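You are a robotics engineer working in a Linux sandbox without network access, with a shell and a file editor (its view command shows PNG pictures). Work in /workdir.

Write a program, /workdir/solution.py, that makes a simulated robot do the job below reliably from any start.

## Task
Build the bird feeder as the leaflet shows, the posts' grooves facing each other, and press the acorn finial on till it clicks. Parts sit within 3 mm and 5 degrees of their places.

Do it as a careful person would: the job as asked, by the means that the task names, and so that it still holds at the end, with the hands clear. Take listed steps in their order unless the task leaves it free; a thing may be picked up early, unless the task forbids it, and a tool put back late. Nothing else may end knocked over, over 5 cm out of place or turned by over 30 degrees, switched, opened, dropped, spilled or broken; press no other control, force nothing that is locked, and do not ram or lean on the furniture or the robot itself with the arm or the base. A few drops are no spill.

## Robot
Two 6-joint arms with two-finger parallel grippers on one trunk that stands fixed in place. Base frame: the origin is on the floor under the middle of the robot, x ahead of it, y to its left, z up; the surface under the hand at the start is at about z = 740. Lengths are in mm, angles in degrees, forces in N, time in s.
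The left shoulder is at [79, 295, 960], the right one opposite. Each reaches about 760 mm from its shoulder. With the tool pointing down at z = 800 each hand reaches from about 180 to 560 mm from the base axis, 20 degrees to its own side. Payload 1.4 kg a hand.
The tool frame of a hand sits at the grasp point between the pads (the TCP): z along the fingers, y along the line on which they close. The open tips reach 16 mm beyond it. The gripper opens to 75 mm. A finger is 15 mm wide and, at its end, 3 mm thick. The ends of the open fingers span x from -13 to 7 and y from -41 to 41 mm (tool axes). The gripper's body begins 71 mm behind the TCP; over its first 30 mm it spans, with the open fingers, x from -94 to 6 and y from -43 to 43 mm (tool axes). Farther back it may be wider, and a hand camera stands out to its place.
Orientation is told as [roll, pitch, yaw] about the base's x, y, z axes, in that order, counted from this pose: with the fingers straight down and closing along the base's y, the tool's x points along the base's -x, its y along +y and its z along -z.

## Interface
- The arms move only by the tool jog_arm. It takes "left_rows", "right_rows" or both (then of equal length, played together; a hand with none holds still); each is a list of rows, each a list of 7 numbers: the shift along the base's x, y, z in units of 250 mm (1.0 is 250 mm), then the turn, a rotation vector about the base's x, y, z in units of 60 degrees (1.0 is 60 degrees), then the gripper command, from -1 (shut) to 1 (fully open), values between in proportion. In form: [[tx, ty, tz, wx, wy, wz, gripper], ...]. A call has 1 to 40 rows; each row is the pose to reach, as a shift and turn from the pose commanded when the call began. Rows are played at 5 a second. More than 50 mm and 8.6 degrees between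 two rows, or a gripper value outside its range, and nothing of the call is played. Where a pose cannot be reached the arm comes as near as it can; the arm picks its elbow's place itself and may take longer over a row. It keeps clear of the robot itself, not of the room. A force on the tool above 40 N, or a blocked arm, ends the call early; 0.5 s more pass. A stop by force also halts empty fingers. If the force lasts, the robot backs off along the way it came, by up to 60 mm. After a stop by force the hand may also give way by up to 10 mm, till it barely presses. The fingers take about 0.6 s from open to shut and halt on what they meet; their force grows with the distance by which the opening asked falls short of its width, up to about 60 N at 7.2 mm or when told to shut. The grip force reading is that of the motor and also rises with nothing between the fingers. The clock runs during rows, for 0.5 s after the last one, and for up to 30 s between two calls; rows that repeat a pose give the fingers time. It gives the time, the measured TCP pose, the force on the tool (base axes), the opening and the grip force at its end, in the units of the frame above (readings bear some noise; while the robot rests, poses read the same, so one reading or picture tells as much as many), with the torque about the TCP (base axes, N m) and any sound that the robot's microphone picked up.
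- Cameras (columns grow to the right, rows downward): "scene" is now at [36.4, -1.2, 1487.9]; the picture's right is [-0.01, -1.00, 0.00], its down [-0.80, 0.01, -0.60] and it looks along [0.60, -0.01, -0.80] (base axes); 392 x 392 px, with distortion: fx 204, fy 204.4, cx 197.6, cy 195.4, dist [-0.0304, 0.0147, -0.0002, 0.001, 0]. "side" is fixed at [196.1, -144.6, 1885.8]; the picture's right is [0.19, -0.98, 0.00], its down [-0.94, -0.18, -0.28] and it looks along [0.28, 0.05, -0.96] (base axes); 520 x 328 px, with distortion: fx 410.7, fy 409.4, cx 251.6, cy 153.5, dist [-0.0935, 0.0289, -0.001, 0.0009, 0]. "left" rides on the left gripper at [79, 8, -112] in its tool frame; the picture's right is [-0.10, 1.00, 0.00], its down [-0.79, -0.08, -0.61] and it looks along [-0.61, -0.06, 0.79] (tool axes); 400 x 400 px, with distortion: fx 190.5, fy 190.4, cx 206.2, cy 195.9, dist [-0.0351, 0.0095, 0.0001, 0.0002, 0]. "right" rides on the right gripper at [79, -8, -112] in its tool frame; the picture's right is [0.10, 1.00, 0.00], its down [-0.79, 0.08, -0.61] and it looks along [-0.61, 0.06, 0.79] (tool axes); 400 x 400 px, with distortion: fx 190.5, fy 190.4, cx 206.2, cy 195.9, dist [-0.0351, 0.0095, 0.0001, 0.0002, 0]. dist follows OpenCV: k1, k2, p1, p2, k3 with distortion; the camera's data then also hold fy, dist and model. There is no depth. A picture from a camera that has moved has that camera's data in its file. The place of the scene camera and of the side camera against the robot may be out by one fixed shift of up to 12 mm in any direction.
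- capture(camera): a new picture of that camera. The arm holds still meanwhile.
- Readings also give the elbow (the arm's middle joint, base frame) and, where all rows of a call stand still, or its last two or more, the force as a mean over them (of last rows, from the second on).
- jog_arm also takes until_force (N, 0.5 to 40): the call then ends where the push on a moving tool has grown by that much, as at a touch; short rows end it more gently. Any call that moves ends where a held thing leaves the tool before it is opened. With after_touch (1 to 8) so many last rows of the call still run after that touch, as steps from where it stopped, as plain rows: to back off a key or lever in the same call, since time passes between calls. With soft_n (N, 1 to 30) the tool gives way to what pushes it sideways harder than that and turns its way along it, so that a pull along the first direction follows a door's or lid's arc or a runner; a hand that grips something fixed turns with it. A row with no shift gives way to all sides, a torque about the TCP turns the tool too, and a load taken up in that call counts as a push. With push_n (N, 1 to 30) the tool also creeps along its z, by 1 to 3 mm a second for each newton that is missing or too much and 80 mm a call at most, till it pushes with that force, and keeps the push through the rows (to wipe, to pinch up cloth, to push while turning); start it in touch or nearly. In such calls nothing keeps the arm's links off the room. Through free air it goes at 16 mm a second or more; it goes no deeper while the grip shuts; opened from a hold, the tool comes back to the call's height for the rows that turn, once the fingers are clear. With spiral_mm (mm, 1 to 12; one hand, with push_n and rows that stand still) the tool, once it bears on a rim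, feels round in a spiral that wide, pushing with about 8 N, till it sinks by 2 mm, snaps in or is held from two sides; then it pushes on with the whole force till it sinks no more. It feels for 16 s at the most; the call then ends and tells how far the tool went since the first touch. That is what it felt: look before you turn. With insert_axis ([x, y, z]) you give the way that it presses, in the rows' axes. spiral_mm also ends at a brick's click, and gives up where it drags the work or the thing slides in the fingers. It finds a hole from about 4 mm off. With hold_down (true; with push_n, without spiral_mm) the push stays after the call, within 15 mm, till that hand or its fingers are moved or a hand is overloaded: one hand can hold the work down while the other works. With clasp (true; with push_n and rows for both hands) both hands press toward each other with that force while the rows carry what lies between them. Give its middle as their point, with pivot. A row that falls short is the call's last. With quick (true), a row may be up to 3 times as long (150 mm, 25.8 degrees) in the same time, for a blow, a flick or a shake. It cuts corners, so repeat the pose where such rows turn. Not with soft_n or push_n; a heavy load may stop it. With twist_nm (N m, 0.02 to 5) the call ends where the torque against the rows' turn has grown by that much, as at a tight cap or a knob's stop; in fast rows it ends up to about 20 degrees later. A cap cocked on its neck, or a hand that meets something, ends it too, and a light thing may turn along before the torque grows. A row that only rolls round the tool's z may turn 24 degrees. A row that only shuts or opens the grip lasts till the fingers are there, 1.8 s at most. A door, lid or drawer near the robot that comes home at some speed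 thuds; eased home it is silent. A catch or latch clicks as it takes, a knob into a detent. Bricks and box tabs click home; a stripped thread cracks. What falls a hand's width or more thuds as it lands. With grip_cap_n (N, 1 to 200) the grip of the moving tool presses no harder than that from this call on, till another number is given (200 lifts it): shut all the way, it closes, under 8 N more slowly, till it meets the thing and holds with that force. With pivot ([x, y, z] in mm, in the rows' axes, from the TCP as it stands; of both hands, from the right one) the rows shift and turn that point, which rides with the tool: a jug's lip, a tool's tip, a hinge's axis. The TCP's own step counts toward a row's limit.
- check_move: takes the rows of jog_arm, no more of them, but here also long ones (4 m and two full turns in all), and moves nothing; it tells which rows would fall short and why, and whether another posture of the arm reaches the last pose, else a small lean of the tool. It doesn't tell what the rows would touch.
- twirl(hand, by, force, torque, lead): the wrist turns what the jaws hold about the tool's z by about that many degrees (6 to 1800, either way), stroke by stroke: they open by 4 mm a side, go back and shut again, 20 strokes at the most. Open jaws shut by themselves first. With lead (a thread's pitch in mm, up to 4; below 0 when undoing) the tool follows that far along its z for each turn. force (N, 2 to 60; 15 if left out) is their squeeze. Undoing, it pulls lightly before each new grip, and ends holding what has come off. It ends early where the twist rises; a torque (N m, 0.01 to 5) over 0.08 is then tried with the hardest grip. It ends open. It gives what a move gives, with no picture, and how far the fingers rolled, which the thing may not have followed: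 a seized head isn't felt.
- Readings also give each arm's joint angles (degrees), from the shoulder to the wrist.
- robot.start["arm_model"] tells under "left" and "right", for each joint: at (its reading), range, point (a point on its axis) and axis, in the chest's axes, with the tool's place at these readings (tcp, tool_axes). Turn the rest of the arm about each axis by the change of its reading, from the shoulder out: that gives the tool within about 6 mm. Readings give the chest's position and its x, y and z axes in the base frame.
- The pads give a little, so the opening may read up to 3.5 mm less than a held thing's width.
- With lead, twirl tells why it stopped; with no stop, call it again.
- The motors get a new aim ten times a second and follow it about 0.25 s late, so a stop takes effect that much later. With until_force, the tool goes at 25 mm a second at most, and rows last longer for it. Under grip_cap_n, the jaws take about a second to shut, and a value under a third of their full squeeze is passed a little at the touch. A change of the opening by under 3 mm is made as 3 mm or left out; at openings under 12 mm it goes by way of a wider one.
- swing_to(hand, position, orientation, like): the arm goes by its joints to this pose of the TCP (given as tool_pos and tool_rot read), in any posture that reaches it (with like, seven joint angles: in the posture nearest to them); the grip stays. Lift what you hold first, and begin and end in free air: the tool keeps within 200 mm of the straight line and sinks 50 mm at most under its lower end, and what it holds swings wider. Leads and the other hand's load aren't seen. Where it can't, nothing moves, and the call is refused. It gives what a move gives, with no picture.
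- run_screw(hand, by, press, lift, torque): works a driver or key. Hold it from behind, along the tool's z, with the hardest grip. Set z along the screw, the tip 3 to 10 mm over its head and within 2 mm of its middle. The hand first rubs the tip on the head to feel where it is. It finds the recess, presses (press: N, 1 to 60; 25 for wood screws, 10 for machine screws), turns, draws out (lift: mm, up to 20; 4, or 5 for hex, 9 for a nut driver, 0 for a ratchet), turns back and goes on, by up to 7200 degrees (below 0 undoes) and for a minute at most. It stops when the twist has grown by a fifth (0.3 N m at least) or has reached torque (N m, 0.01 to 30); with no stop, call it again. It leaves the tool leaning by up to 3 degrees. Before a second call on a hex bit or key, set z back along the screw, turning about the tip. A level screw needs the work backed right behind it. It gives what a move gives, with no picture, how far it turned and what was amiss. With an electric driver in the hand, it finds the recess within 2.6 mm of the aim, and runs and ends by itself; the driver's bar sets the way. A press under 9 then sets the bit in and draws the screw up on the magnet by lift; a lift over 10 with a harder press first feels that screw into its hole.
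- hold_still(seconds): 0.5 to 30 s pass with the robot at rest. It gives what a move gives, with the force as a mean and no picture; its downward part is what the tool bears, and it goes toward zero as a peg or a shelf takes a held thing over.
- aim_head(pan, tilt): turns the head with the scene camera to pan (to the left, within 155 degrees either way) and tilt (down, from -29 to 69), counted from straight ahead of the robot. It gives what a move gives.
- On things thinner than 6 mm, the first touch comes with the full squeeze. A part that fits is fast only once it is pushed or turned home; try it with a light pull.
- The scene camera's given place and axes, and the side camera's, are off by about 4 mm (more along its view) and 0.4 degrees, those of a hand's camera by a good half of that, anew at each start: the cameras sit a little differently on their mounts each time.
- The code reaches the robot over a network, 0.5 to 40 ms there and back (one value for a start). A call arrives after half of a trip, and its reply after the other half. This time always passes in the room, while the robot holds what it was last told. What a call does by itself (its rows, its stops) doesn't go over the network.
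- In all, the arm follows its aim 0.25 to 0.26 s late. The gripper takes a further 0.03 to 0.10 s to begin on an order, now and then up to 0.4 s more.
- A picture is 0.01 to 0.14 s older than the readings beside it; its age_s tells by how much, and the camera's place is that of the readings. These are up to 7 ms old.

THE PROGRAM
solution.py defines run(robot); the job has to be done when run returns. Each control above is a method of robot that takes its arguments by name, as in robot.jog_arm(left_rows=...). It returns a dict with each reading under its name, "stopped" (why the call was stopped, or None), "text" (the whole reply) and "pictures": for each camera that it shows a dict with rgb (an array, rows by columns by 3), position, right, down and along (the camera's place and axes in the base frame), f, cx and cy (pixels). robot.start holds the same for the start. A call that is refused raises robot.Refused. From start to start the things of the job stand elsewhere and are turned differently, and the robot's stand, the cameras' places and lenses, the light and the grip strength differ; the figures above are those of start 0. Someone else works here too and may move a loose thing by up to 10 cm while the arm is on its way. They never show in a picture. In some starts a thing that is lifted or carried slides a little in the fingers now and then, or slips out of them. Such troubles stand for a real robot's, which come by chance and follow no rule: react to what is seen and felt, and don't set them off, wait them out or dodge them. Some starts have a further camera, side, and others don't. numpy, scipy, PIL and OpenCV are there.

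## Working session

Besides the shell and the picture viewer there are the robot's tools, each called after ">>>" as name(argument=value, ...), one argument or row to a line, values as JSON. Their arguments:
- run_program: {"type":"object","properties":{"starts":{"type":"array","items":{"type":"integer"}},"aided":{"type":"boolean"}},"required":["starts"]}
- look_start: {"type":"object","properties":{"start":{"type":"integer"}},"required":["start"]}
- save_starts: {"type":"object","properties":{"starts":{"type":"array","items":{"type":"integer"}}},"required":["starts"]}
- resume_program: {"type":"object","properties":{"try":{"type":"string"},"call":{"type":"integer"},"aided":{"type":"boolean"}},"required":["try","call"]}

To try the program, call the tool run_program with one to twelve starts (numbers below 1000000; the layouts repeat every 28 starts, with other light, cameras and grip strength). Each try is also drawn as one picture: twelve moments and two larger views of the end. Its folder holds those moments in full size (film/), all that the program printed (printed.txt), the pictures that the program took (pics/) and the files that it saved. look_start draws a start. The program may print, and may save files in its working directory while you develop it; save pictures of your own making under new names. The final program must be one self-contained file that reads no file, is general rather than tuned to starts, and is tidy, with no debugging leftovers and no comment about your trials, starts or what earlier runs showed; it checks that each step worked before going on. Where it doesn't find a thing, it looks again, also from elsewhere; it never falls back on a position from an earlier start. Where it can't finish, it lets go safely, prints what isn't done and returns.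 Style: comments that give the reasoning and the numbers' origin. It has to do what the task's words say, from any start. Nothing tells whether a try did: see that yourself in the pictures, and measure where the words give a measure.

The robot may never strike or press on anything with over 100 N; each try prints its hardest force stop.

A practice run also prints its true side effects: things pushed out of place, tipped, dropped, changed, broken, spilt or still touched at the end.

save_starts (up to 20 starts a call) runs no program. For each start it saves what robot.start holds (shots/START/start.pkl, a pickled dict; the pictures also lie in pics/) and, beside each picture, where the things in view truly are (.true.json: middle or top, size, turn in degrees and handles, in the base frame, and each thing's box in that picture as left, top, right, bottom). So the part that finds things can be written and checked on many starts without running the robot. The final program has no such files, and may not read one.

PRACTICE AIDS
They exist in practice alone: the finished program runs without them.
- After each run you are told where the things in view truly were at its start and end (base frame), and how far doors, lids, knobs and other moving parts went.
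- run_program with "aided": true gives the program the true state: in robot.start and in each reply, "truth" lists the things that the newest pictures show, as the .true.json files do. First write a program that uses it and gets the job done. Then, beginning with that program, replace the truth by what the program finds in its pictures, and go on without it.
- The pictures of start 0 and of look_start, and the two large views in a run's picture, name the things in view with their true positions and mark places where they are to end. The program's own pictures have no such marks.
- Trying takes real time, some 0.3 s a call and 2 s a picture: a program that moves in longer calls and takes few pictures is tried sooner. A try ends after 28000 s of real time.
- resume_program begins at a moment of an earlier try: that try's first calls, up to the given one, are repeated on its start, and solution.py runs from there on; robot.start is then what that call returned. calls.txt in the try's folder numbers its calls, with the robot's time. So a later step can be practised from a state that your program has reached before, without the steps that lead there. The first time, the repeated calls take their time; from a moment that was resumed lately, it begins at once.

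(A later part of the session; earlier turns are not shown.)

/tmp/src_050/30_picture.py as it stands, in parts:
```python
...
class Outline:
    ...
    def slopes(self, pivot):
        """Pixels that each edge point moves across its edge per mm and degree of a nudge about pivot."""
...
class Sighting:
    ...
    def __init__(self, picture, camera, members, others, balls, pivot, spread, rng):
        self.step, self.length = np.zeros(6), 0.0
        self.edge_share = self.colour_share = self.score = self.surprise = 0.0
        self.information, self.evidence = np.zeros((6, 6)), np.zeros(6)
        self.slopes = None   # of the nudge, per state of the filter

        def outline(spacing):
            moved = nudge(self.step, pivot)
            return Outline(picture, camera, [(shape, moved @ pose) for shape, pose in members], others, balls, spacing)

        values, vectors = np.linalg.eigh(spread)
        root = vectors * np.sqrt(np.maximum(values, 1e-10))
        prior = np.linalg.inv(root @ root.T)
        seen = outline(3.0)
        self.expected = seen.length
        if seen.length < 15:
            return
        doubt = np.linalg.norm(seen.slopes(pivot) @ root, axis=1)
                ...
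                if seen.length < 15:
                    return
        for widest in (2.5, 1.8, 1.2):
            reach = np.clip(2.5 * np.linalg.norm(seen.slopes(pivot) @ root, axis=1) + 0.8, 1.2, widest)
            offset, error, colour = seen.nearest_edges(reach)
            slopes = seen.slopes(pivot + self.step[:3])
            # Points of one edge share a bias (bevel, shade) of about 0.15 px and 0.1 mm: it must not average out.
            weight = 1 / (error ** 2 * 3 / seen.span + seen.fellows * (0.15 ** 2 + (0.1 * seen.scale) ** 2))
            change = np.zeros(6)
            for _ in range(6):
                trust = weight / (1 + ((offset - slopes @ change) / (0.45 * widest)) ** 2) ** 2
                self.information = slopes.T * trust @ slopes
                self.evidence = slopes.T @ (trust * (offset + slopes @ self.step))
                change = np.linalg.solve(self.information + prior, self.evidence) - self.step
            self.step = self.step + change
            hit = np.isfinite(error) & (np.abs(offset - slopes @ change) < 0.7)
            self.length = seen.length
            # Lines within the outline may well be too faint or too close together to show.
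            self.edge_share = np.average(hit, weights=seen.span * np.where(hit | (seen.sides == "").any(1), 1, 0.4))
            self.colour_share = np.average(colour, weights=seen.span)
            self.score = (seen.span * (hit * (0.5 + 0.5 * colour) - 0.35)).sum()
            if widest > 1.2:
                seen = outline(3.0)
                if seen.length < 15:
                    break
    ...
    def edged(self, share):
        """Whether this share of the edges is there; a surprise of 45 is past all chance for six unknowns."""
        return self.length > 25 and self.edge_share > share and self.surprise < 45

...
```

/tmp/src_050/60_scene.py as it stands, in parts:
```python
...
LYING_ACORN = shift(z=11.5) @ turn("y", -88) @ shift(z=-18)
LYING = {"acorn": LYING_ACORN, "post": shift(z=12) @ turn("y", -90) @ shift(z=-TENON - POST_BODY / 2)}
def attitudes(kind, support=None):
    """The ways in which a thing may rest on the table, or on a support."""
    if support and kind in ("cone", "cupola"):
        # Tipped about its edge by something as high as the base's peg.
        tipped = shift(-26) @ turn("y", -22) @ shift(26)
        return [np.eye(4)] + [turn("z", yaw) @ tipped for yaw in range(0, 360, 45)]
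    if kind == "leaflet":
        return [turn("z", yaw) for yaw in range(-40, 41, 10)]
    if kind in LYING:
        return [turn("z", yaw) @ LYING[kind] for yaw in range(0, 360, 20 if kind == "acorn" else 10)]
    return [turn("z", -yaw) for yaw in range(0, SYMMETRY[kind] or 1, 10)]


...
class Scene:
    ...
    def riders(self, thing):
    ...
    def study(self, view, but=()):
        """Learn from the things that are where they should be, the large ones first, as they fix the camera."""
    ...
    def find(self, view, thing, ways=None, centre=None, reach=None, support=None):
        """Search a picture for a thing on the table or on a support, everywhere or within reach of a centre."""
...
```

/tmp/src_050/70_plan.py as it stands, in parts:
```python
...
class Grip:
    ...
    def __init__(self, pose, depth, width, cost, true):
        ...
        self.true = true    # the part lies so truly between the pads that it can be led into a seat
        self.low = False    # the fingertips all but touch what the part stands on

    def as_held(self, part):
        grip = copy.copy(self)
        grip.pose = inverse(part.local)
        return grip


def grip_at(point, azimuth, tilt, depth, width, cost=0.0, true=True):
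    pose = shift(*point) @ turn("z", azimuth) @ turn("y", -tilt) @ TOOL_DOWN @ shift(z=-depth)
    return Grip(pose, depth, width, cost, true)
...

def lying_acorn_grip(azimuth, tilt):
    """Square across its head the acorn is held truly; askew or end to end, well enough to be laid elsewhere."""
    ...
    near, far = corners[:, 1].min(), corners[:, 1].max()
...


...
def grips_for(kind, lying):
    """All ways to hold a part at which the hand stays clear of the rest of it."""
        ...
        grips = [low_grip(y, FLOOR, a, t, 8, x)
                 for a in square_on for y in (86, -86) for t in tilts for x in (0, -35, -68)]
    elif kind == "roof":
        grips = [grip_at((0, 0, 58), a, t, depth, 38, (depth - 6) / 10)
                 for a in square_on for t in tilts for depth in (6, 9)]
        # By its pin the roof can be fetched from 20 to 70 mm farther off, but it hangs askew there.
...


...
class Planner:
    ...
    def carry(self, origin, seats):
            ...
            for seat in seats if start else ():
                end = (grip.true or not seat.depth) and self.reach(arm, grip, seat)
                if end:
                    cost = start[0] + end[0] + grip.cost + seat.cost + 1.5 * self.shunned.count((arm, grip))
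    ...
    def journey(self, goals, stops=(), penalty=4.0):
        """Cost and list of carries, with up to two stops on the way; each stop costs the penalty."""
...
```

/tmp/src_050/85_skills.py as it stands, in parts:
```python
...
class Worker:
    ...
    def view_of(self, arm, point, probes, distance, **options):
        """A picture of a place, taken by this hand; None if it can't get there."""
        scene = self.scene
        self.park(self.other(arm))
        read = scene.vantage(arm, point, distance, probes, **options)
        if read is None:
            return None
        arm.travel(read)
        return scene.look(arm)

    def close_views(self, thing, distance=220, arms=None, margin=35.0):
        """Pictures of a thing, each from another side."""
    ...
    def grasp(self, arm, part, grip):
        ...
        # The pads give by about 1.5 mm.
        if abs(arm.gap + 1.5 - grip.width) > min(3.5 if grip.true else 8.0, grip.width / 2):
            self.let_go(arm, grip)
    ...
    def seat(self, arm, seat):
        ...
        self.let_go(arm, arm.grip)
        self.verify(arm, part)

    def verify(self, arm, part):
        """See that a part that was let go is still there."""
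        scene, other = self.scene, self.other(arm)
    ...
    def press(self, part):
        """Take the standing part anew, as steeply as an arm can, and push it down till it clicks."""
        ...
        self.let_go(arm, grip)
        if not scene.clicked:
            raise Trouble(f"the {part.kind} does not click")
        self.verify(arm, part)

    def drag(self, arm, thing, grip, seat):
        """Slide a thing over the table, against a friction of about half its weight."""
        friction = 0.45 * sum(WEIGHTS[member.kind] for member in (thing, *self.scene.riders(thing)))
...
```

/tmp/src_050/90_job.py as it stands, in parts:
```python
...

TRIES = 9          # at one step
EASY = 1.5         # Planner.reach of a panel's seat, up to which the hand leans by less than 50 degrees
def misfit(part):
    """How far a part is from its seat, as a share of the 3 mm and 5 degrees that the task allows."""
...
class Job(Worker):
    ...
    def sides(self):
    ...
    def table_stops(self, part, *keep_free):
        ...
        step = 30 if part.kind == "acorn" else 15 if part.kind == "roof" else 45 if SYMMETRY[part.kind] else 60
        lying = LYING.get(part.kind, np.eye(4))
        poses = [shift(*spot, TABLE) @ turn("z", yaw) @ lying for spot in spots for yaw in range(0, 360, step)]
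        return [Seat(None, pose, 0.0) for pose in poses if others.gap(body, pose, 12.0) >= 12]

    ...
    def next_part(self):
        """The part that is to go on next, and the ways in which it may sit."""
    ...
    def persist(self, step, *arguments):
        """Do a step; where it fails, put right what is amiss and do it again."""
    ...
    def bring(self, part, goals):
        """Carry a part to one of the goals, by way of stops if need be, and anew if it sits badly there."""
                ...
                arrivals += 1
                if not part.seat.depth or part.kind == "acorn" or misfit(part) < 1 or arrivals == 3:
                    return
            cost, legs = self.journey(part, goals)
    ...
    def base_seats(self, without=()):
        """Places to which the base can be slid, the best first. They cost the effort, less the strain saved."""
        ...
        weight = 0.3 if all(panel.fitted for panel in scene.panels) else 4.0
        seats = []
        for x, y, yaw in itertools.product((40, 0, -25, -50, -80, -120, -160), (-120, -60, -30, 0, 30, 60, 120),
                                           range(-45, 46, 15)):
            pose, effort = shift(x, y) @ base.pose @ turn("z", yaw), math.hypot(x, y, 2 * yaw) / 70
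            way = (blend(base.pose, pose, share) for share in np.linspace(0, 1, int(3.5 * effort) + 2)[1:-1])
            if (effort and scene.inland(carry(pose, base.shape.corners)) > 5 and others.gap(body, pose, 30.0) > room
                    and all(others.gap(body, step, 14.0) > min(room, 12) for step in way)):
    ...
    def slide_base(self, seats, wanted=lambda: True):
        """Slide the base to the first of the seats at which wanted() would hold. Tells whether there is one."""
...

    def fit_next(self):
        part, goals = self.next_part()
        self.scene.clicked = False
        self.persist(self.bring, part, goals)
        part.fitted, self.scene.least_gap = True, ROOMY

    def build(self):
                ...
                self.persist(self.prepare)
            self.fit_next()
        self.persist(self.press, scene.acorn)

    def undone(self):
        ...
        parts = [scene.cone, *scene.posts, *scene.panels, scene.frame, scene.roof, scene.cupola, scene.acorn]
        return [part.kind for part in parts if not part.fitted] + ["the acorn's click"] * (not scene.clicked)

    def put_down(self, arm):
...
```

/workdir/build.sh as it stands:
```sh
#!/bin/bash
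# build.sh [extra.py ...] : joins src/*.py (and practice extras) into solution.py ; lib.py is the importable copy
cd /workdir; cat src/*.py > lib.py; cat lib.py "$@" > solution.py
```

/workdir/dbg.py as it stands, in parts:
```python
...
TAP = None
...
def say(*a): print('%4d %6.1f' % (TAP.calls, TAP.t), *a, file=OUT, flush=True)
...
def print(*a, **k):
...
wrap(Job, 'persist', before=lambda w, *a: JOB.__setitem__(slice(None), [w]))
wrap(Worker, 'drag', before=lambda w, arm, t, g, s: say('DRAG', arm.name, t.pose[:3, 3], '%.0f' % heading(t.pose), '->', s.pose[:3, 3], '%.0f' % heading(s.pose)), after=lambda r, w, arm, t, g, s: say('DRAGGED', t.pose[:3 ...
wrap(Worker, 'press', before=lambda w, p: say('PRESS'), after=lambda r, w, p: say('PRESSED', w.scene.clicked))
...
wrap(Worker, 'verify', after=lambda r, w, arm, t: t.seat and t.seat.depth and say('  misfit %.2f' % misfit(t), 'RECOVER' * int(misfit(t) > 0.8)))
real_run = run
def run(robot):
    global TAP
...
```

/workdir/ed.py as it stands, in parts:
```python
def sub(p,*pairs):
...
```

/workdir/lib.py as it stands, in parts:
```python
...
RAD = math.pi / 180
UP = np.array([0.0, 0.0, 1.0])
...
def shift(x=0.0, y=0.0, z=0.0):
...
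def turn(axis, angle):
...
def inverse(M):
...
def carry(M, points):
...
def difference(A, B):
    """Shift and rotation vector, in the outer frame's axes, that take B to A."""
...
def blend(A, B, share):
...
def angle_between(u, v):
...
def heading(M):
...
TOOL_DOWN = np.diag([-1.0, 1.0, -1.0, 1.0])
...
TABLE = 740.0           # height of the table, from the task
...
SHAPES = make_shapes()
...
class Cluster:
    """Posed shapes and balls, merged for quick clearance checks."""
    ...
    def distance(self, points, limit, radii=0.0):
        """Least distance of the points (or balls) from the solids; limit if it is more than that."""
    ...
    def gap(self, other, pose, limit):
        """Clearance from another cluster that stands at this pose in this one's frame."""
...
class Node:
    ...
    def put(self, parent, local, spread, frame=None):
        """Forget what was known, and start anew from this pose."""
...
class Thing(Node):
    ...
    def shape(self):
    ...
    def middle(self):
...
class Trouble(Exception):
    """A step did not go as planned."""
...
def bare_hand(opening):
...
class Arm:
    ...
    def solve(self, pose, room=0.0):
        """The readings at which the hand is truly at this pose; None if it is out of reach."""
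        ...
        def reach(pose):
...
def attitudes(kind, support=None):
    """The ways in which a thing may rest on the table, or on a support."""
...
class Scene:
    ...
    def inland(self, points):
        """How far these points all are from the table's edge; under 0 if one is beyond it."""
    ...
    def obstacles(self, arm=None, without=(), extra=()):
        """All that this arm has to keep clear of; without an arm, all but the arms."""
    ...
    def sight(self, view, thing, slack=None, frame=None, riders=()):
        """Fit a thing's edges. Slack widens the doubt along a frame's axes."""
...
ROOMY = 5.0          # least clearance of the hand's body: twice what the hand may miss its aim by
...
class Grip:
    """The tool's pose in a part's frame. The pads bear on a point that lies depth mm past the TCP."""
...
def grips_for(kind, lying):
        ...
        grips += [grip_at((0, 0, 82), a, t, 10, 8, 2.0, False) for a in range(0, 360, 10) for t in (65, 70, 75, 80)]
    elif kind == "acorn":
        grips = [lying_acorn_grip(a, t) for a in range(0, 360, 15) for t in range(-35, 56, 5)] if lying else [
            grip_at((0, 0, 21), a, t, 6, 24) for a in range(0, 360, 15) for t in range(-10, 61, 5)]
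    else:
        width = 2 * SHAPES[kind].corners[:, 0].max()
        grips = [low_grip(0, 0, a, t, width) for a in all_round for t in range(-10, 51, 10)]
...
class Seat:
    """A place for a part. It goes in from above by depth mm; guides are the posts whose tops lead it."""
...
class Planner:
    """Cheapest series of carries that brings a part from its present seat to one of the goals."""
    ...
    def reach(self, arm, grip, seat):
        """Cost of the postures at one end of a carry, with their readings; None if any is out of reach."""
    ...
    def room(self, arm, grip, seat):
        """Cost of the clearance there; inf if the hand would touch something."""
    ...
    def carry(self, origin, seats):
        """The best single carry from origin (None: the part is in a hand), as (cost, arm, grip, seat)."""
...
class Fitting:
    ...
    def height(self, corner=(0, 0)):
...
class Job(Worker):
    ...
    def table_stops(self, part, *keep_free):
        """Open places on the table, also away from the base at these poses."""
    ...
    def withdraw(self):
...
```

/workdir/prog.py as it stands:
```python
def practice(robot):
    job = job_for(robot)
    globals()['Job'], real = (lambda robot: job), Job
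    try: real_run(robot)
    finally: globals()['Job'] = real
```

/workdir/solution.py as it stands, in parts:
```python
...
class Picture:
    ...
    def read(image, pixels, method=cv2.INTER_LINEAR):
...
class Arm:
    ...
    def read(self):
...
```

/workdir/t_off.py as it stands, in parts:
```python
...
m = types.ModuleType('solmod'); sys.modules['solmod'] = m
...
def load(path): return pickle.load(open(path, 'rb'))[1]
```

```bash
cd /workdir && python3 - <<'E'
from ed import sub
sub('src/30_picture.py',
'''        self.slopes = None   # of the nudge, per state of the filter

''','''        self.slopes = None   # of the nudge, per state of the filter
        # Shade and blur may swell or shrink the small acorn's whole outline by some 0.7 px, which would pass for
        # 10 mm of distance. And the fingers may leave no more than 20 px of it in sight.
        swell_doubt, self.shortest = (0.7, 15) if members[0][0].radius < 25 else (1e-3, 25)

''',
'''            change = np.zeros(6)
            for _ in range(6):
                trust = weight / (1 + ((offset - slopes @ change) / (0.45 * widest)) ** 2) ** 2
                self.information = slopes.T * trust @ slopes
                self.evidence = slopes.T @ (trust * (offset + slopes @ self.step))
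                change = np.linalg.solve(self.information + prior, self.evidence) - self.step
            self.step = self.step + change
            hit = np.isfinite(error) & (np.abs(offset - slopes @ change) < 0.7)
''','''            outward, rest = (seen.sides == "") @ (-1, 1), offset
            for _ in range(6):
                trust = weight / (1 + (rest / (0.45 * widest)) ** 2) ** 2
                # Least squares for the nudge, with the swell solved for and left out.
                swelling = trust * outward / (trust @ outward ** 2 + swell_doubt ** -2)
                weighted = slopes.T * trust - np.outer(slopes.T @ (trust * outward), swelling)
                self.information, self.evidence = weighted @ slopes, weighted @ (offset + slopes @ self.step)
                change = np.linalg.solve(self.information + prior, self.evidence) - self.step
                rest = offset - slopes @ change
                rest -= swelling @ rest * outward
            self.step = self.step + change
            hit = np.isfinite(error) & (np.abs(rest) < 0.7)
''',
'''        return self.length > 25 and self.edge_share''','''        return self.length > self.shortest and self.edge_share''')
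E
python3 -c "
from t_off import *
print({k:round(s.radius,1) for k,s in SHAPES.items()})"
./build.sh dbg.py prog.py
for r in 052_start197:366 052_start201:386 039_start169:9999 039_start172:9999 035_start159:9999 050_start191:9999; do run=${r%:*}; n=$(grep -n "ENTER acorn" runs/$run/log.txt | head -1 | awk '{print $2}'); echo "== $run upto $n"; awk -v n=$n '$1<=n' runs/$run/log.txt | tac | sed '/SEAT acorn/q' | tac | grep -E "confirm acorn|SHIFTED" | sed -E 's/ +/ /g; s/ F \[[^]]*\]//' | cut -c1-150; echo -- ; python3 replay.py $run 12 $n 2>&1 | grep -E "confirm acorn|SHIFTED|diverged|Error" | sed -E 's/ +/ /g; s/ F \[[^]]*\]//' | cut -c1-150; done
```

```text
{'base': np.float64(128.5), 'post': np.float64(64.3), 'frame': np.float64(89.3), 'roof': np.float64(119.7), 'wall': np.float64(64.8), 'pane': np.float64(64.8), 'cone': np.float64(30.0), 'cupola': np.float64(29.4), 'acorn': np.float64(21.1), 'feeder': np.float64(156.4), 'post rack': np.float64(124.4), 'panel rack': np.float64(132.7), 'leaflet': np.float64(266.2)}
== 052_start197 upto 366
 359 791.1 confirm acorn True 75/0.94/0.86/3 rel [ 3.4 -2.3 16.9] [-0.6 -3.8 -0. ] gap 21.7 doubt [0.4, 0.3, 1.1, 0.6, 0.6, 1.1]
 361 797.2 confirm acorn None 21/1.00/0.92/3 rel [ 3.2 -2.4 16.8] [-0.6 -3.8 -0. ] gap 21.7 doubt [0.4, 0.3, 1.1, 0.6, 0.6, 1.1]
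 363 798.9 confirm acorn None 21/1.00/0.81/3 rel [ 3.2 -2.4 16.8] [-0.6 -3.8 -0. ] gap 21.7 doubt [0.4, 0.3, 1.1, 0.6, 0.6, 1.1]
 365 800.5 confirm acorn True 75/0.94/0.86/0 rel [-0.3 -0.9 23.5] [ 0. -0.3 0.1] gap 21.7 doubt [0.3, 0.3, 0.8, 0.5, 0.4, 1.1]
--
diverged at 360 jog_arm capture
 350 770.2 confirm acorn True 107/0.95/0.92/1 
 352 771.9 confirm acorn True 110/1.00/0.87/2 
 359 791.1 confirm acorn True 78/0.77/0.79/1 rel [ 3.5 -1.7 28.5] [-0.8 -4.2 0. ] gap 21.7 doubt [0.4, 0.4, 3.3, 0.5, 0.5, 0.7]
== 052_start201 upto 384
 379 760.0 confirm acorn True 143/0.86/0.57/8 rel [-0.4 -1.2 32.8] [ 1.6 -0.3 1.2] gap 21.4 doubt [0.3, 0.3, 0.1, 0.4, 0.4, 0.6]
 381 767.3 confirm acorn True 57/0.98/0.98/1 rel [-0.6 -1.7 32.2] [ 1.6 -0.3 1.2] gap 21.4 doubt [0.2, 0.2, 0.1, 0.4, 0.3, 0.6]
 383 768.8 confirm acorn True 143/0.90/0.54/1 rel [-0. 0.2 23.4] [ 0.4 -0.3 -0.2] gap 21.4 doubt [0.2, 0.2, 0.1, 0.3, 0.3, 0.6]
--
 353 701.7 confirm acorn True 150/0.93/0.99/12 
 355 713.5 confirm acorn True 122/0.90/0.95/9 
 357 715.1 confirm acorn True 132/0.98/0.89/1 
 371 742.6 confirm acorn True 143/0.94/0.99/2 
 373 744.4 confirm acorn True 164/0.86/0.99/4 
 379 760.0 confirm acorn True 143/0.86/0.57/8 rel [-0.4 -1.2 32.8] [ 1.6 -0.4 1.3] gap 21.4 doubt [0.5, 0.6, 0.2, 0.4, 0.4, 0.6]
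 381 767.3 confirm acorn True 57/0.98/0.98/1 rel [-0.7 -1.7 32.1] [ 1.6 -0.3 1.3] gap 21.4 doubt [0.2, 0.2, 0.1, 0.4, 0.3, 0.6]
 383 768.8 confirm acorn True 143/0.93/0.54/1 rel [-0.1 0.2 23.4] [ 0.4 -0.3 -0.1] gap 21.4 doubt [0.2, 0.2, 0.1, 0.3, 0.3, 0.6]
== 039_start169 upto 319
 312 635.0 confirm acorn True 65/0.89/0.90/4 rel [ 1.8 -1. 30.2] [-0.6 -0.3 -0.1] gap 21.4 doubt [0.3, 0.3, 0.7, 0.5, 0.5, 0.6]
 314 640.9 confirm acorn None 21/0.82/1.00/0 rel [ 1.9 -0.9 30.1] [-0.6 -0.3 -0.1] gap 21.4 doubt [0.3, 0.3, 0.7, 0.5, 0.5, 0.6]
 316 642.5 confirm acorn None 21/1.00/1.00/0 rel [ 2. -1. 30.3] [-0.7 -0.3 -0.1] gap 21.4 doubt [0.4, 0.3, 0.7, 0.5, 0.5, 0.6]
 318 643.9 confirm acorn True 67/0.93/0.94/2 rel [ 0.7 -1.2 24.2] [-0.4 -0.1 -0.1] gap 21.4 doubt [0.3, 0.3, 0.6, 0.4, 0.4, 0.6]
--
diverged at 315 jog_arm capture
 302 613.4 confirm acorn True 90/0.98/0.97/3 
 304 616.5 confirm acorn True 109/0.90/0.90/0 
 306 618.2 confirm acorn True 115/1.00/0.76/2 
 312 635.0 confirm acorn True 66/0.96/0.84/3 rel [ 2.1 -0.9 31.2] [-0.4 -0.9 -0.1] gap 21.4 doubt [0.4, 0.3, 0.8, 0.5, 0.5, 0.6]
 314 640.9 confirm acorn True 21/0.95/0.95/3 rel [ 2.1 -0.9 29.8] [-0.5 -0.8 -0.1] gap 21.4 doubt [0.3, 0.3, 0.4, 0.5, 0.5, 0.6]
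== 039_start172 upto 325
 318 663.4 confirm acorn True 77/0.84/0.82/4 rel [-0.2 -0.2 39. ] [-0.3 5.8 -0.2] gap 21.5 doubt [0.4, 0.3, 1.0, 0.5, 0.5, 0.7]
 320 670.3 confirm acorn None 23/1.00/0.63/0 rel [-0.1 -0.3 39.2] [-0.4 5.8 -0.1] gap 21.5 doubt [0.4, 0.3, 1.0, 0.5, 0.5, 0.7]
 322 671.9 confirm acorn None 23/1.00/0.47/0 rel [-0.1 -0.4 39.2] [-0.4 5.8 -0.1] gap 21.5 doubt [0.4, 0.4, 1.0, 0.5, 0.5, 0.7]
 324 673.5 confirm acorn True 80/0.87/0.94/0 rel [-0.1 -0.6 22.7] [ 0.2 -0. 0.1] gap 21.5 doubt [0.3, 0.2, 0.6, 0.4, 0.4, 0.7]
--
diverged at 310 capture jog_arm
 309 645.6 confirm acorn True 115/0.95/0.84/1 
== 035_start159 upto 349
 342 706.8 confirm acorn True 75/0.91/0.90/4 rel [ 1.2 0.8 32.7] [ 0.3 1.2 -0. ] gap 21.6 doubt [0.3, 0.3, 0.7, 0.4, 0.5, 0.6]
 344 713.9 confirm acorn None 25/1.00/0.36/0 rel [ 1.4 0.9 32.6] [ 0.3 1.2 -0. ] gap 21.6 doubt [0.4, 0.3, 0.8, 0.4, 0.5, 0.6]
 346 715.5 confirm acorn None 25/1.00/0.29/0 rel [ 1.4 0.9 32.6] [ 0.3 1.2 -0. ] gap 21.6 doubt [0.4, 0.3, 0.8, 0.4, 0.5, 0.6]
 348 716.9 confirm acorn True 75/0.90/0.97/0 rel [ 0.9 0.4 21.5] [ 0.1 -0.1 0.1] gap 21.6 doubt [0.3, 0.3, 0.6, 0.4, 0.4, 0.6]
--
FileNotFoundError: [Errno 2] No such file or directory: '/workdir/runs/035_start159/shots.pkl'
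== 050_start191 upto 313
 306 635.4 confirm acorn True 79/1.00/0.94/4 rel [ 0.8 -0.3 31. ] [0.7 1.1 0.2] gap 21.8 doubt [0.3, 0.3, 0.7, 0.4, 0.4, 0.6]
 308 640.7 confirm acorn None 0/0.00/0.00/0 rel [ 0.9 -0.3 31. ] [0.8 1. 0.2] gap 21.8 doubt [0.3, 0.3, 0.7, 0.4, 0.4, 0.6]
 310 642.4 confirm acorn None 0/0.00/0.00/0 rel [ 0.9 -0.2 31. ] [0.8 1. 0.2] gap 21.8 doubt [0.3, 0.3, 0.7, 0.4, 0.4, 0.6]
 312 643.9 confirm acorn True 79/1.00/0.97/0 rel [-0.8 0.6 23.8] [0.4 0.1 0.2] gap 21.8 doubt [0.2, 0.2, 0.5, 0.3, 0.3, 0.6]
--
 296 615.1 confirm acorn True 107/0.94/0.96/5 
 298 617.8 confirm acorn True 114/0.89/0.83/2 
 300 619.4 confirm acorn True 120/0.89/0.79/1 
 306 635.4 confirm acorn True 83/1.00/0.90/2 rel [ 1.2 -0.3 32. ] [0.8 0.6 0.2] gap 21.8 doubt [0.3, 0.3, 0.8, 0.4, 0.4, 0.6]
 308 640.7 confirm acorn None 0/0.00/0.00/0 rel [ 1.3 -0.3 32. ] [0.9 0.6 0.2] gap 21.8 doubt [0.3, 0.3, 0.8, 0.4, 0.4, 0.6]
 310 642.4 confirm acorn None 0/0.00/0.00/0 rel [ 1.3 -0.2 32. ] [0.9 0.6 0.2] gap 21.8 doubt [0.3, 0.3, 0.8, 0.4, 0.4, 0.6]
 312 643.9 confirm acorn True 83/1.00/0.95/0 rel [-0.5 0.6 24.9] [ 0.5 -0.3 0.2] gap 21.8 doubt [0.2, 0.2, 0.8, 0.3, 0.3, 0.6]
```

```bash
cd /workdir && python3 - <<'E'
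from ed import sub
sub('src/60_scene.py',
'''    if kind in LYING:
        return [turn("z", yaw) @ LYING[kind] for yaw in range(0, 360, 20 if kind == "acorn" else 10)]
''','''    if kind == "acorn":
        return [turn("z", yaw) @ LYING_ACORN for yaw in range(0, 360, 20)] + [np.eye(4)]
    if kind == "post":
        return [turn("z", yaw) @ LYING[kind] for yaw in range(0, 360, 10)]
''')
sub('src/85_skills.py',
'''        scene = self.scene
        for view in itertools.islice(self.close_views(thing, 140 + thing.shape.radius), 2):
            scene.study(view, but=[thing, *scene.riders(thing)])
            if scene.find(view, thing, ways, thing.middle, 20):
                return True
        return False
''','''        scene, seen = self.scene, False
        for view in itertools.islice(self.close_views(thing, 140 + thing.shape.radius), 3 if thing.fell else 2):
            scene.study(view, but=[thing, *scene.riders(thing)])
            if scene.find(view, thing, ways, thing.middle, 20):
                x, y, _ = view.camera.pose[:3, 3] - thing.middle
                if seen or thing.kind != "acorn" or thing.pose[:3, 2] @ (-x, -y, math.hypot(x, y)) < 0.8 * math.hypot(x, y):
                    return True
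                # An acorn that stands looks like one that lies pointing away; a look from another side tells which.
                away = turn("z", math.atan2(y, x) / RAD)
                seen, ways = True, [np.eye(4)] + [away @ turn("z", yaw) @ LYING_ACORN for yaw in range(-40, 41, 20)]
        return seen
''',
'''        scene = self.scene
        if scene.clicked:
            return
        planner = Planner(scene, part, self.shunned)
''','''        scene = self.scene
        planner = Planner(scene, part, self.shunned)
''',
'''        if not scene.clicked:
            raise Trouble(f"the {part.kind} does not click")
        self.verify(arm, part)
''','''        self.verify(arm, part)
        if not scene.clicked:
            raise Trouble(f"the {part.kind} does not click")
''',
'''        if abs(arm.gap + 1.5 - grip.width) > min(''','''        if grip.width and abs(arm.gap + 1.5 - grip.width) > min(''')
sub('src/90_job.py',
'TRIES = 9          #','TRIES = 12         #',
'''                if not part.seat.depth or part.kind == "acorn" or misfit(part) < 1 or arrivals == 3:
''','''                # Until it is pressed, the acorn rests on its catch, some 2 mm high.
                if not part.seat.depth or misfit(part) < (2 if part.kind == "acorn" else 1) or arrivals == 3:
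''',
'''    def fit_next(self):
        part, goals = self.next_part()
        self.scene.clicked = False
        self.persist(self.bring, part, goals)
''','''    def snap_on(self, part, goals):
        for step in (lambda: self.bring(part, goals), lambda: self.press(part)):
            if not self.scene.clicked:
                step()

    def fit_next(self):
        part, goals = self.next_part()
        self.scene.clicked = False
        self.persist(self.snap_on if part.kind == "acorn" else self.bring, part, goals)
''',
'''            self.fit_next()
        self.persist(self.press, scene.acorn)
''','''            self.fit_next()
''',
'''        return [part.kind for part in parts if not part.fitted] + ["the acorn's click"] * (not scene.clicked)
''','''        return [part.kind for part in parts if not part.fitted]
''',
'''        lying = LYING.get(part.kind, np.eye(4))
        poses = [shift(*spot, TABLE) @ turn("z", yaw) @ lying for spot in spots for yaw in range(0, 360, step)]
''','''        ways = [LYING.get(part.kind, np.eye(4))] + [np.eye(4)] * int(part.kind == "acorn" and part.pose[2, 2] > 0.7)
        poses = [shift(*spot, TABLE) @ turn("z", yaw) @ way
                 for way in ways for spot in spots for yaw in range(0, 360, step)]
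''')
E
cat > /tmp/a.py <<'E'
import sys; sys.path.insert(0,'/workdir')
from t_off import *
import collections,time
w=load('/workdir/runs/052_start197/tr_387.pkl'); sc=w.scene; sc.least_gap=ROOMY
pl=Planner(sc,sc.base)
part=Cluster([(SHAPES['base'],np.eye(4))])
def push_grip(a,skew,lean,roll):
    pose=turn('z',a)@shift(-90-7,0,17)@turn('z',skew)@turn('y',-lean)@TOOL_DOWN@turn('z',roll)@shift(-1.5,0,-14)
    g=Grip(pose,14,0,0,False); g.opening=0; return g
for a in range(0,360,90):
    ok=[]
    for skew,lean,roll in itertools.product((-45,0,45),(30,45,60),range(0,360,45)):
        g=push_grip(a,skew,lean,roll)
        if part.gap(bare_hand(0),g.pose,2.)<0.9: continue
        for arm in sc.arms:
            r=pl.reach(arm,g,pl.origin)
            if r and pl.room(arm,g,pl.origin)<1e9:
                far=[d for d in (40,80,120) if pl.room(arm,g,Seat(None,sc.base.pose@turn('z',a)@shift(d)@turn('z',-a),0.))<1e9]
                ok.append((round(r[0]+pl.room(arm,g,pl.origin),1),arm.name[0],skew,lean,roll,max(far,default=0)))
    print(a,len(ok),sorted(ok)[:10])
E
python3 /tmp/a.py
```

```text
0 6 [(np.float64(1.1), 'l', 0, 30, 90, 120), (np.float64(1.1), 'r', 0, 30, 270, 120), (np.float64(1.4), 'l', -45, 45, 45, 120), (np.float64(1.7), 'l', 0, 45, 90, 120), (np.float64(1.7), 'r', 0, 45, 270, 120), (np.float64(1.7), 'r', 45, 45, 315, 120)]
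90 6 [(np.float64(1.0), 'r', 0, 30, 180, 120), (np.float64(1.3), 'r', 0, 30, 90, 120), (np.float64(1.3), 'r', 0, 45, 90, 120), (np.float64(1.5), 'r', -45, 45, 45, 120), (np.float64(2.3), 'r', -45, 60, 45, 120), (np.float64(2.8), 'r', 0, 60, 45, 120)]
180 0 []
270 3 [(np.float64(1.2), 'l', 0, 45, 270, 120), (np.float64(1.4), 'l', 0, 30, 270, 120), (np.float64(1.4), 'l', 45, 45, 315, 120)]
```

```bash
cd /workdir && python3 - <<'E'
from ed import sub
sub('src/70_plan.py',
'''        self.low = False    # the fingertips all but touch what the part stands on

''','''        self.low = False    # the fingertips all but touch what the part stands on
        self.push = None    # the one way in which shut fingers can move the part, which they do not hold

    def serves(self, origin, seat):
        if self.push is None:
            return self.true or not seat.depth
        step = difference(inverse(origin.pose) @ seat.pose, np.eye(4))
        return step[:3] @ self.push > 0.99 * np.linalg.norm(step)

''',
'''def lying_acorn_grip(azimuth, tilt):''','''def base_push(azimuth, skew, tilt, roll):
    """The shut fingertips stand 7 mm off the middle of the base's outer wall, at half its height."""
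    pose = turn("z", azimuth) @ shift(-97, 0, 17) @ turn("z", skew) @ turn("y", -tilt) @ TOOL_DOWN @ turn("z", roll)
    grip = Grip(pose @ shift(z=-14), 14, 0.0, 3.0 + abs(skew) / 30, False)
    grip.opening, grip.push = 0.0, turn("z", azimuth)[:3, 0]
    return grip


def lying_acorn_grip(azimuth, tilt):''',
'''                 for a in square_on for y in (86, -86) for t in tilts for x in (0, -35, -68)]
''','''                 for a in square_on for y in (86, -86) for t in tilts for x in (0, -35, -68)]
        # Once the roof is on, it keeps the hands off the rim; but the feeder can still be pushed.
        grips += [base_push(*way) for way in itertools.product(square_on, (-30, 0, 30), (30, 45), range(0, 360, 30))]
''',
'''                end = (grip.true or not seat.depth) and self.reach(arm, grip, seat)
''','''                end = grip.serves(origin, seat) and self.reach(arm, grip, seat)
''')
sub('src/90_job.py',
'''        seats = []
        for x, y, yaw in itertools.product((40, 0, -25, -50, -80, -120, -160), (-120, -60, -30, 0, 30, 60, 120),
                                           range(-45, 46, 15)):
            pose, effort = shift(x, y) @ base.pose @ turn("z", yaw), math.hypot(x, y, 2 * yaw) / 70
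            way = (blend(base.pose, pose, share) for share in np.linspace(0, 1, int(3.5 * effort) + 2)[1:-1])
            if (effort and scene.inland''','''        steps = list(itertools.product((40, 0, -25, -50, -80, -120, -160), (-120, -60, -30, 0, 30, 60, 120),
                                       range(-45, 46, 15)))
        # A push takes it only along its sides.
        steps += [(*(far * base.pose[:2, axis]), 0) for axis in (0, 1) for far in (-130, -90, -50, 50, 90, 130)]
        seats = []
        for x, y, yaw in steps:
            pose, effort = shift(x, y) @ base.pose @ turn("z", yaw), math.hypot(x, y, 2 * yaw) / 70
            way = (blend(base.pose, pose, share) for share in np.linspace(0, 1, int(3.5 * effort) + 2)[1:-1])
            if (effort and scene.inland''')
sub('src/85_skills.py',
'''                x, y, _ = view.camera.pose[:3, 3] - thing.middle
                if seen or thing.kind != "acorn" or thing.pose[:3, 2] @ (-x, -y, math.hypot(x, y)) < 0.8 * math.hypot(x, y):
                    return True
                # An acorn that stands looks like one that lies pointing away; a look from another side tells which.
                away = turn("z", math.atan2(y, x) / RAD)
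                seen, ways''','''                x, y, _ = view.camera.pose[:3, 3] - thing.middle
                away = turn("z", math.atan2(y, x) / RAD)
                if seen or thing.kind != "acorn" or thing.pose[:3, 2] @ (UP - away[:3, 0]) < 0.8:
                    return True
                # An acorn that stands looks like one that lies pointing away; a look from another side tells which.
                seen, ways''',
'''        """Slide a thing over the table, against''','''        """Draw or push a thing over the table, against''',
'''140 + thing.shape.radius), 3 if thing.fell else 2):''','''140 + thing.shape.radius), 3):''')
sub('dbg.py','real_run = run\n','Grip.push = None\nreal_run = run\n',
"say('DRAG', arm.name, t.pose","say('DRAG', arm.name, 'push' * (g.push is not None), t.pose")
E
cat > mkck.py <<'E'
"""mkck.py RUN CALL : turn tr_CALL.pkl into a checkpoint that job_for finds"""
import sys,pickle,shutil,numpy as np
d='/workdir/runs/'+sys.argv[1]; n=int(sys.argv[2])
r=[c[2] for c in pickle.load(open(d+'/calls.pkl','rb'))[:n] if 'left_tool_pos' in c[2]][-1]
shutil.copy(f'{d}/tr_{n}.pkl',f'{d}/ck_t{n}.pkl')
open(f'{d}/ck_t{n}.key','w').write(str([list(np.round(r[k],0)) for k in ('left_tool_pos','right_tool_pos','left_tool_rot','right_tool_rot')]))
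E
python3 mkck.py 052_start197 387; ./build.sh dbg.py prog.py; python3 /tmp/unused.py
cat > /tmp/a.py <<'E'
import sys; sys.path.insert(0,'/workdir')
from t_off import *
import time
m.Grip.push=None
w=load('/workdir/runs/052_start197/tr_387.pkl'); sc=w.scene; sc.least_gap=ROOMY
print(len(grips_for('base',False)))
part,goals=w.next_part()
w.drag=lambda arm,t,g,s: print('drag',arm.name,g.push,g.cost,s.pose[:3,3],heading(s.pose))
t=time.time(); print(w.slide_base(w.base_seats(), lambda: w.journey(part,goals)[0]<1e9), time.time()-t)
E
python3 /tmp/a.py
```

```text
never read: ['run']
long lines []
516
False 37.921382427215576
```

```bash
cd /workdir && cat > /tmp/a.py <<'E'
import sys; sys.path.insert(0,'/workdir')
from t_off import *
import time
m.Grip.push=None
w=load('/workdir/runs/052_start197/tr_387.pkl'); sc=w.scene; sc.least_gap=ROOMY
print(sum(g.push is not None for g in grips_for('base',False)))
part,goals=w.next_part()
pl=Planner(sc,sc.base)
for s in w.base_seats():
    c=pl.carry(pl.origin,[s])
    if c[1] or abs(heading(s.pose)-heading(sc.base.pose))<1:
        here=sc.base.local; sc.base.local=s.pose
        p2=Planner(sc,sc.acorn); e=p2.carry(p2.origin,[p2.origin])[0]; t=time.time(); j=w.journey(part,goals)[0] if c[1] else -1; sc.base.local=here
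        print(s.pose[:2,3], '%.0f'%heading(s.pose), '%.1f'%s.cost, '%.1f'%c[0], '%.1f'%e, j, '%.1f'%(time.time()-t))
E
python3 /tmp/a.py
```

```text
44
[391.3 -62.2] -2 0.3 inf 4.0 -1 0.0
[416.3 -32.2] -2 0.4 5.9 inf inf 9.7
[391.3 -32.2] -2 0.5 inf 3.2 -1 0.0
[391.3 -92.2] -2 0.5 inf 4.3 -1 0.0
[416.3  -2.2] -2 0.8 6.3 inf inf 9.3
[391.3  -2.2] -2 0.9 inf 2.7 -1 0.0
[ 391.3 -122.2] -2 0.9 inf 5.1 -1 0.0
[ 416.3 -182.2] 13 1.8 7.0 inf inf 11.7
[ 391.3 -182.2] -2 1.8 inf inf -1 0.0
```

```bash
cd /workdir && sed -n '/def base_seats/,/def slide_base/p' src/90_job.py; cat > /tmp/a.py <<'E'
import sys; sys.path.insert(0,'/workdir')
from t_off import *
m.Grip.push=None
w=load('/workdir/runs/052_start197/tr_387.pkl'); sc=w.scene; base=sc.base
print([(t.kind,t.middle[:2].round(),t.parent and t.parent.kind) for t in sc.things if t.root is not base])
others = sc.obstacles(without=[base, *sc.riders(base)]); body = Cluster([(base.shape, np.eye(4))])
print(others.gap(body,base.pose,30.), sc.table_top.reshape(-1,2).round())
for axis in (0,1):
  for far in (-130,-90,-50,50,90,130):
    pose=shift(*(far*base.pose[:2,axis]))@base.pose
    print(axis,far,'%.1f %.1f'%(sc.inland(carry(pose,base.shape.corners)),others.gap(body,pose,30.)))
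E
python3 /tmp/a.py
```

```text
    def base_seats(self, without=()):
        """Places to which the base can be slid, the best first. They cost the effort, less the strain saved."""
        scene, base = self.scene, self.scene.base
        others = scene.obstacles(without=[base, *scene.riders(base), *without])
        body = Cluster([(base.shape, np.eye(4))])
        room, strain = others.gap(body, base.pose, 30.0) - 2, self.strain(base.pose)
        weight = 0.3 if all(panel.fitted for panel in scene.panels) else 4.0
        steps = list(itertools.product((40, 0, -25, -50, -80, -120, -160), (-120, -60, -30, 0, 30, 60, 120),
                                       range(-45, 46, 15)))
        # A push takes it only along its sides.
        steps += [(*(far * base.pose[:2, axis]), 0) for axis in (0, 1) for far in (-130, -90, -50, 50, 90, 130)]
        seats = []
        for x, y, yaw in steps:
            pose, effort = shift(x, y) @ base.pose @ turn("z", yaw), math.hypot(x, y, 2 * yaw) / 70
            way = (blend(base.pose, pose, share) for share in np.linspace(0, 1, int(3.5 * effort) + 2)[1:-1])
            if (effort and scene.inland(carry(pose, base.shape.corners)) > 5 and others.gap(body, pose, 30.0) > room
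                    and all(others.gap(body, step, 14.0) > min(room, 12) for step in way)):
                seats.append(Seat(None, pose, 0.0, cost=weight * (self.strain(pose) - strain) + effort))
        return sorted(seats, key=lambda seat: seat.cost)

    def slide_base(self, seats, wanted=lambda: True):
[('leaflet', array([819., 104.]), None), ('panel rack', array([352., 260.]), None), ('post rack', array([501., 348.]), None), ('acorn', array([529., -95.]), None)]
9.147852686387523 [[ 950.  649.]
 [ 929.  656.]
 [ 877.  666.]
 [ 477.  673.]
 [ 348.  673.]
 [ 303.  672.]
 [ 293.  672.]
 [ 282.  672.]
 [ 280.  635.]
 [ 279.  583.]
 [ 272.  -84.]
 [ 271. -516.]
 [ 271. -579.]
 [ 273. -611.]
 [ 291. -613.]
 [ 548. -613.]
 [ 657. -612.]
 [ 733. -610.]
 [ 914. -602.]
 [ 933. -600.]
 [ 952. -592.]
 [ 959. -560.]
 [ 960. -460.]
 [ 961. -232.]
 [ 961.  487.]]
0 -130 -79.2 30.0
0 -90 -39.3 30.0
0 -50 0.7 30.0
0 50 100.7 -12.0
0 90 140.6 -12.0
0 130 180.6 -11.9
1 -130 46.1 6.3
1 -90 47.5 7.7
1 -50 48.9 9.3
1 50 52.4 6.3
1 90 53.7 16.2
1 130 54.9 -12.0
```

```bash
cd /workdir && python3 - <<'E'
from ed import sub
sub('src/90_job.py',
'''                    and all(others.gap(body, step, 14.0) > min(room, 12) for step in way)):''',
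'''                    and all(others.gap(body, step, 14.0) > min(room - 3, 12) for step in way)):''',
'''for far in (-130, -90, -50, 50, 90, 130)]''','''for far in range(-150, 151, 30)]''')
sub('src/70_plan.py',
'''        step = difference(inverse(origin.pose) @ seat.pose, np.eye(4))
        return step[:3] @ self.push > 0.99 * np.linalg.norm(step)
''','''        step = difference(inverse(origin.pose) @ seat.pose, np.eye(4))
        return abs(step[5]) < 1 and step[:3] @ self.push > 0.99 * np.linalg.norm(step[:3])
''')
E
cat > /tmp/a.py <<'E'
import sys; sys.path.insert(0,'/workdir')
from t_off import *
import time
m.Grip.push=None
w=load('/workdir/runs/052_start197/tr_387.pkl'); sc=w.scene; sc.least_gap=ROOMY
part,goals=w.next_part()
pl=Planner(sc,sc.base)
for s in w.base_seats():
    c=pl.carry(pl.origin,[s])
    if c[1]:
        here=sc.base.local; sc.base.local=s.pose
        p2=Planner(sc,sc.acorn); e=p2.carry(p2.origin,[p2.origin])[0]; t=time.time(); j=w.journey(part,goals)[0] if c[1] else -1; sc.base.local=here
        print(s.pose[:2,3], '%.0f'%heading(s.pose), '%.1f'%s.cost, '%.1f'%c[0], '%.1f'%e, j, '%.1f'%(time.time()-t))
E
python3 /tmp/a.py
```

```text
[416.3 -32.2] -2 0.4 5.9 inf inf 9.4
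[417.4 -32.2] -2 0.4 5.9 inf inf 9.4
[415.1 -92.2] -2 0.5 5.9 inf inf 9.7
[416.3  -2.2] -2 0.8 6.3 inf inf 9.2
[419.8  27.7] -2 1.3 6.8 3.5 8.248424003792598 7.3
[ 412.7 -152.1] -2 1.4 6.8 inf inf 10.7
[ 410.4 -212.1] -2 2.3 7.6 2.9 8.888925896011465 6.0
```

```bash
cd /workdir && ./build.sh dbg.py prog.py && python3 /tmp/unused.py && ls runs/052_start197/ck_t*
```

```text
never read: ['run']
long lines []
runs/052_start197/ck_t387.key
runs/052_start197/ck_t387.pkl
```

>>> resume_program(
  try="052_start197",
  call=387,
  aided=false,
)

```text
start 197: the program ran to its end; ended at 1027 s after 64 calls; force stops 0; side effects: none; picture: runs/053_start197/film.png
truly, at the start (base frame, mm): feeder base middle [420.0, -60.0, 758.0], turned -1.0 degrees; seed cone middle [570.0, 86.0, 758.0], turned -31.0 degrees; grooved post middle [475.0, 438.0, 813.0], turned -76.0 degrees; grooved post middle [490.0, 380.0, 813.0], turned -76.0 degrees; grooved post middle [504.0, 322.0, 813.0], turned -76.0 degrees; grooved post middle [519.0, 264.0, 813.0], turned -76.0 degrees; port wall middle [356.0, 350.0, 797.0], turned -4.0 degrees; window pane middle [348.0, 230.0, 797.0], turned -4.0 degrees; port wall middle [352.0, 290.0, 797.0], turned -4.0 degrees; window pane middle [343.0, 170.0, 797.0], turned -4.0 degrees; top frame middle [400.0, -289.0, 746.0], turned 5.0 degrees; feeder roof middle [678.0, -262.0, 787.0], turned 72.0 degrees; round cupola roof middle [613.0, -87.0, 749.0], turned 11.0 degrees; acorn finial middle [620.0, 3.0, 752.0], turned -60.0 degrees; panel rack middle [350.0, 260.0, 754.0], turned -94.0 degrees; post rack middle [497.0, 351.0, 753.0], turned -76.0 degrees
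truly, at the end (base frame, mm): feeder base middle [422.0, 25.0, 758.0], turned -1.0 degrees; seed cone middle [422.0, 25.0, 782.0], turned -54.0 degrees; grooved post middle [372.0, 75.0, 811.0], turned -91.0 degrees; grooved post middle [372.0, -25.0, 811.0], turned 0.0 degrees; grooved post middle [473.0, 74.0, 811.0], turned 179.0 degrees; grooved post middle [472.0, -26.0, 811.0], turned 89.0 degrees; port wall middle [472.0, 24.0, 813.0], turned -91.0 degrees; window pane middle [423.0, 74.0, 813.0], turned -1.0 degrees; port wall middle [372.0, 25.0, 813.0], turned -90.0 degrees; window pane middle [422.0, -26.0, 813.0], turned -1.0 degrees; top frame middle [422.0, 25.0, 870.0], turned -1.0 degrees; feeder roof middle [423.0, 25.0, 915.0], turned 89.0 degrees; round cupola roof middle [423.0, 25.0, 943.0], turned -4.0 degrees; acorn finial middle [423.0, 25.0, 970.0], turned 26.0 degrees; panel rack middle [350.0, 260.0, 754.0], turned -94.0 degrees; post rack middle [497.0, 351.0, 753.0], turned -76.0 degrees
resumed /workdir/runs/052_start197/ck_t387.key 2.0
The feeder is built, and the acorn has clicked.
calls 451 pics 16 sim 1027 real 249 cpu 74
```

```bash
cd /workdir && cat > prog_up.py <<'E'
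def practice(robot):
    job = Job(robot); sc = job.scene; a = sc.acorn
    job.persist(job.survey); job.persist(job.examine, a, attitudes('acorn'))
    rng = np.random.default_rng(int(abs(robot.start['left_tool_pos'][0]) * 10))
    try:
        for k, upright in enumerate((1, 0, 1, 0, 1)):
            spots = list({tuple(s.pose[:2, 3].round(-1)) for s in job.table_stops(a)}); rng.shuffle(spots)
            for spot in spots[:12]:
                away = math.atan2(spot[1] - 300 * np.sign(spot[1] + .1), spot[0] - 60) / RAD + 180
                goals = ([Seat(None, shift(*spot, TABLE) @ turn('z', y), 0.0) for y in range(0, 360, 15)] if upright else
                         [Seat(None, shift(*spot, TABLE) @ turn('z', away + y) @ LYING_ACORN, 0.0) for y in (-30, -15, 0, 15, 30)])
                if job.journey(a, goals)[0] < math.inf: break
            else:
                print('no way', upright); continue
            job.persist(job.bring, a, goals)
            was, c = a.pose, TAP.calls
            a.fell = True; a.put(None, shift(20, 20) @ turn('z', 0) @ a.pose, np.zeros(6)); a.haunts = []
            job.persist(job.recover, a)
            print(c, 'upright' if upright else 'lying', was[:2, 3].round(), 'found off by %.0f mm %.0f deg in %d calls' % (math.dist(was[:3, 3], a.pose[:3, 3]), angle_between(was[:3, 2], a.pose[:3, 2]), TAP.calls - c))
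    except Trouble as t: print('FAILED', t)
    job.withdraw()
E
./build.sh dbg.py prog_up.py
```

```text
(no output)
```

>>> run_program(
  starts=[201,192,199,203],
  aided=false,
)

```text
start 201: the simulator could not run this start; take another

start 192: the simulator could not run this start; take another

start 199: the simulator could not run this start; take another

start 203: the simulator could not run this start; take another
```

```bash
cd /workdir; df -h /workdir /tmp | cat; du -sh runs | cat; ls -dt runs/* | head -6; ls runs/054* 2>/dev/null | head -20; python3 -c "import ast;ast.parse(open('solution.py').read());print('parses')"; tail -5 solution.py | cut -c1-100; free -g | head -2
```

```text
Filesystem      Size  Used Avail Use% Mounted on
/dev/vda        252G  7.2G   74G   9% /
/dev/vda        252G  7.2G   74G   9% /
5.3G	runs
runs/054_start203
runs/054_start201
runs/054_start199
runs/054_start192
runs/053_start197
runs/052_start197
runs/054_start192:
ck_00.key
ck_00.pkl
log.txt
pics
printed.txt
solution.py

runs/054_start199:
ck_00.key
ck_00.pkl
log.txt
pics
printed.txt
solution.py

runs/054_start201:
ck_00.key
ck_00.pkl
log.txt
parses
            a.fell = True; a.put(None, shift(20, 20) @ turn('z', 0) @ a.pose, np.zeros(6)); a.haunts
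            job.persist(job.recover, a)
            print(c, 'upright' if upright else 'lying', was[:2, 3].round(), 'found off by %.0f mm %.
    except Trouble as t: print('FAILED', t)
    job.withdraw()
               total        used        free      shared  buff/cache   available
Mem:               3           0           3           0           0           3
```

```bash
cd /workdir; for r in runs/054_*; do echo "== $r"; cat $r/printed.txt | tail -4; tail -2 $r/log.txt | cut -c1-140; stat -c '%y %n' $r/solution.py $r/log.txt | cut -c12-19,36-; done; ps aux --sort=-%mem | head -5 | cut -c1-160
```

```text
== runs/054_start192
55 upright [512. 400.] found off by 4 mm 0 deg in 8 calls
no way 0
79 upright [399.  23.] found off by 2 mm 2 deg in 28 calls
no way 0
 107  344.2   confirm acorn True 112/0.86/0.98/35  
 107  344.2 PICK acorn left tilt 15 [397.9  22.7 758.6]
02:38:46 runs/054_start192/solution.py
03:47:16 runs/054_start192/log.txt
== runs/054_start199
56 upright [430. 479.] found off by 2 mm 0 deg in 9 calls
no way 0
82 upright [340. 401.] found off by 2 mm 0 deg in 9 calls
no way 0
  91  292.6   find acorn True [339.4 402.6 758. ] 0
  91  292.6 PICK acorn left tilt 15 [339.4 402.6 758. ]
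02:38:46 runs/054_start199/solution.py
03:43:44 runs/054_start199/log.txt
== runs/054_start201
89 no hand can bring the acorn to its place
89 no hand can bring the acorn to its place
89 no hand can bring the acorn to its place
FAILED no hand can bring the acorn to its place
  89  259.9 TROUBLE no hand can bring the acorn to its place
  89  259.9 TROUBLE no hand can bring the acorn to its place
02:38:46 runs/054_start201/solution.py
08:17:10 runs/054_start201/log.txt
== runs/054_start203
70 no hand can bring the acorn to its place
70 no hand can bring the acorn to its place
70 no hand can bring the acorn to its place
70 no hand can bring the acorn to its place
  70  208.6 TROUBLE no hand can bring the acorn to its place
  70  208.6 TROUBLE no hand can bring the acorn to its place
02:38:47 runs/054_start203/solution.py
10:02:53 runs/054_start203/log.txt
USER       PID %CPU %MEM    VSZ   RSS TTY      STAT START   TIME COMMAND
root         1  0.2  0.3  65596 13284 ?        S<Ll Jan01   4:17 /process_api --firecracker-init --addr 0.0.0.0:2024 --max-ws-buffer-size 32768 --block-local-co
agent     2029  0.0  0.1   5800  4836 ?        Ss   Jan01   0:00 bash /dev/fd/3
agent     9603  0.0  0.1   7112  4212 ?        R    21:22   0:00 ps aux --sort=-%mem
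```

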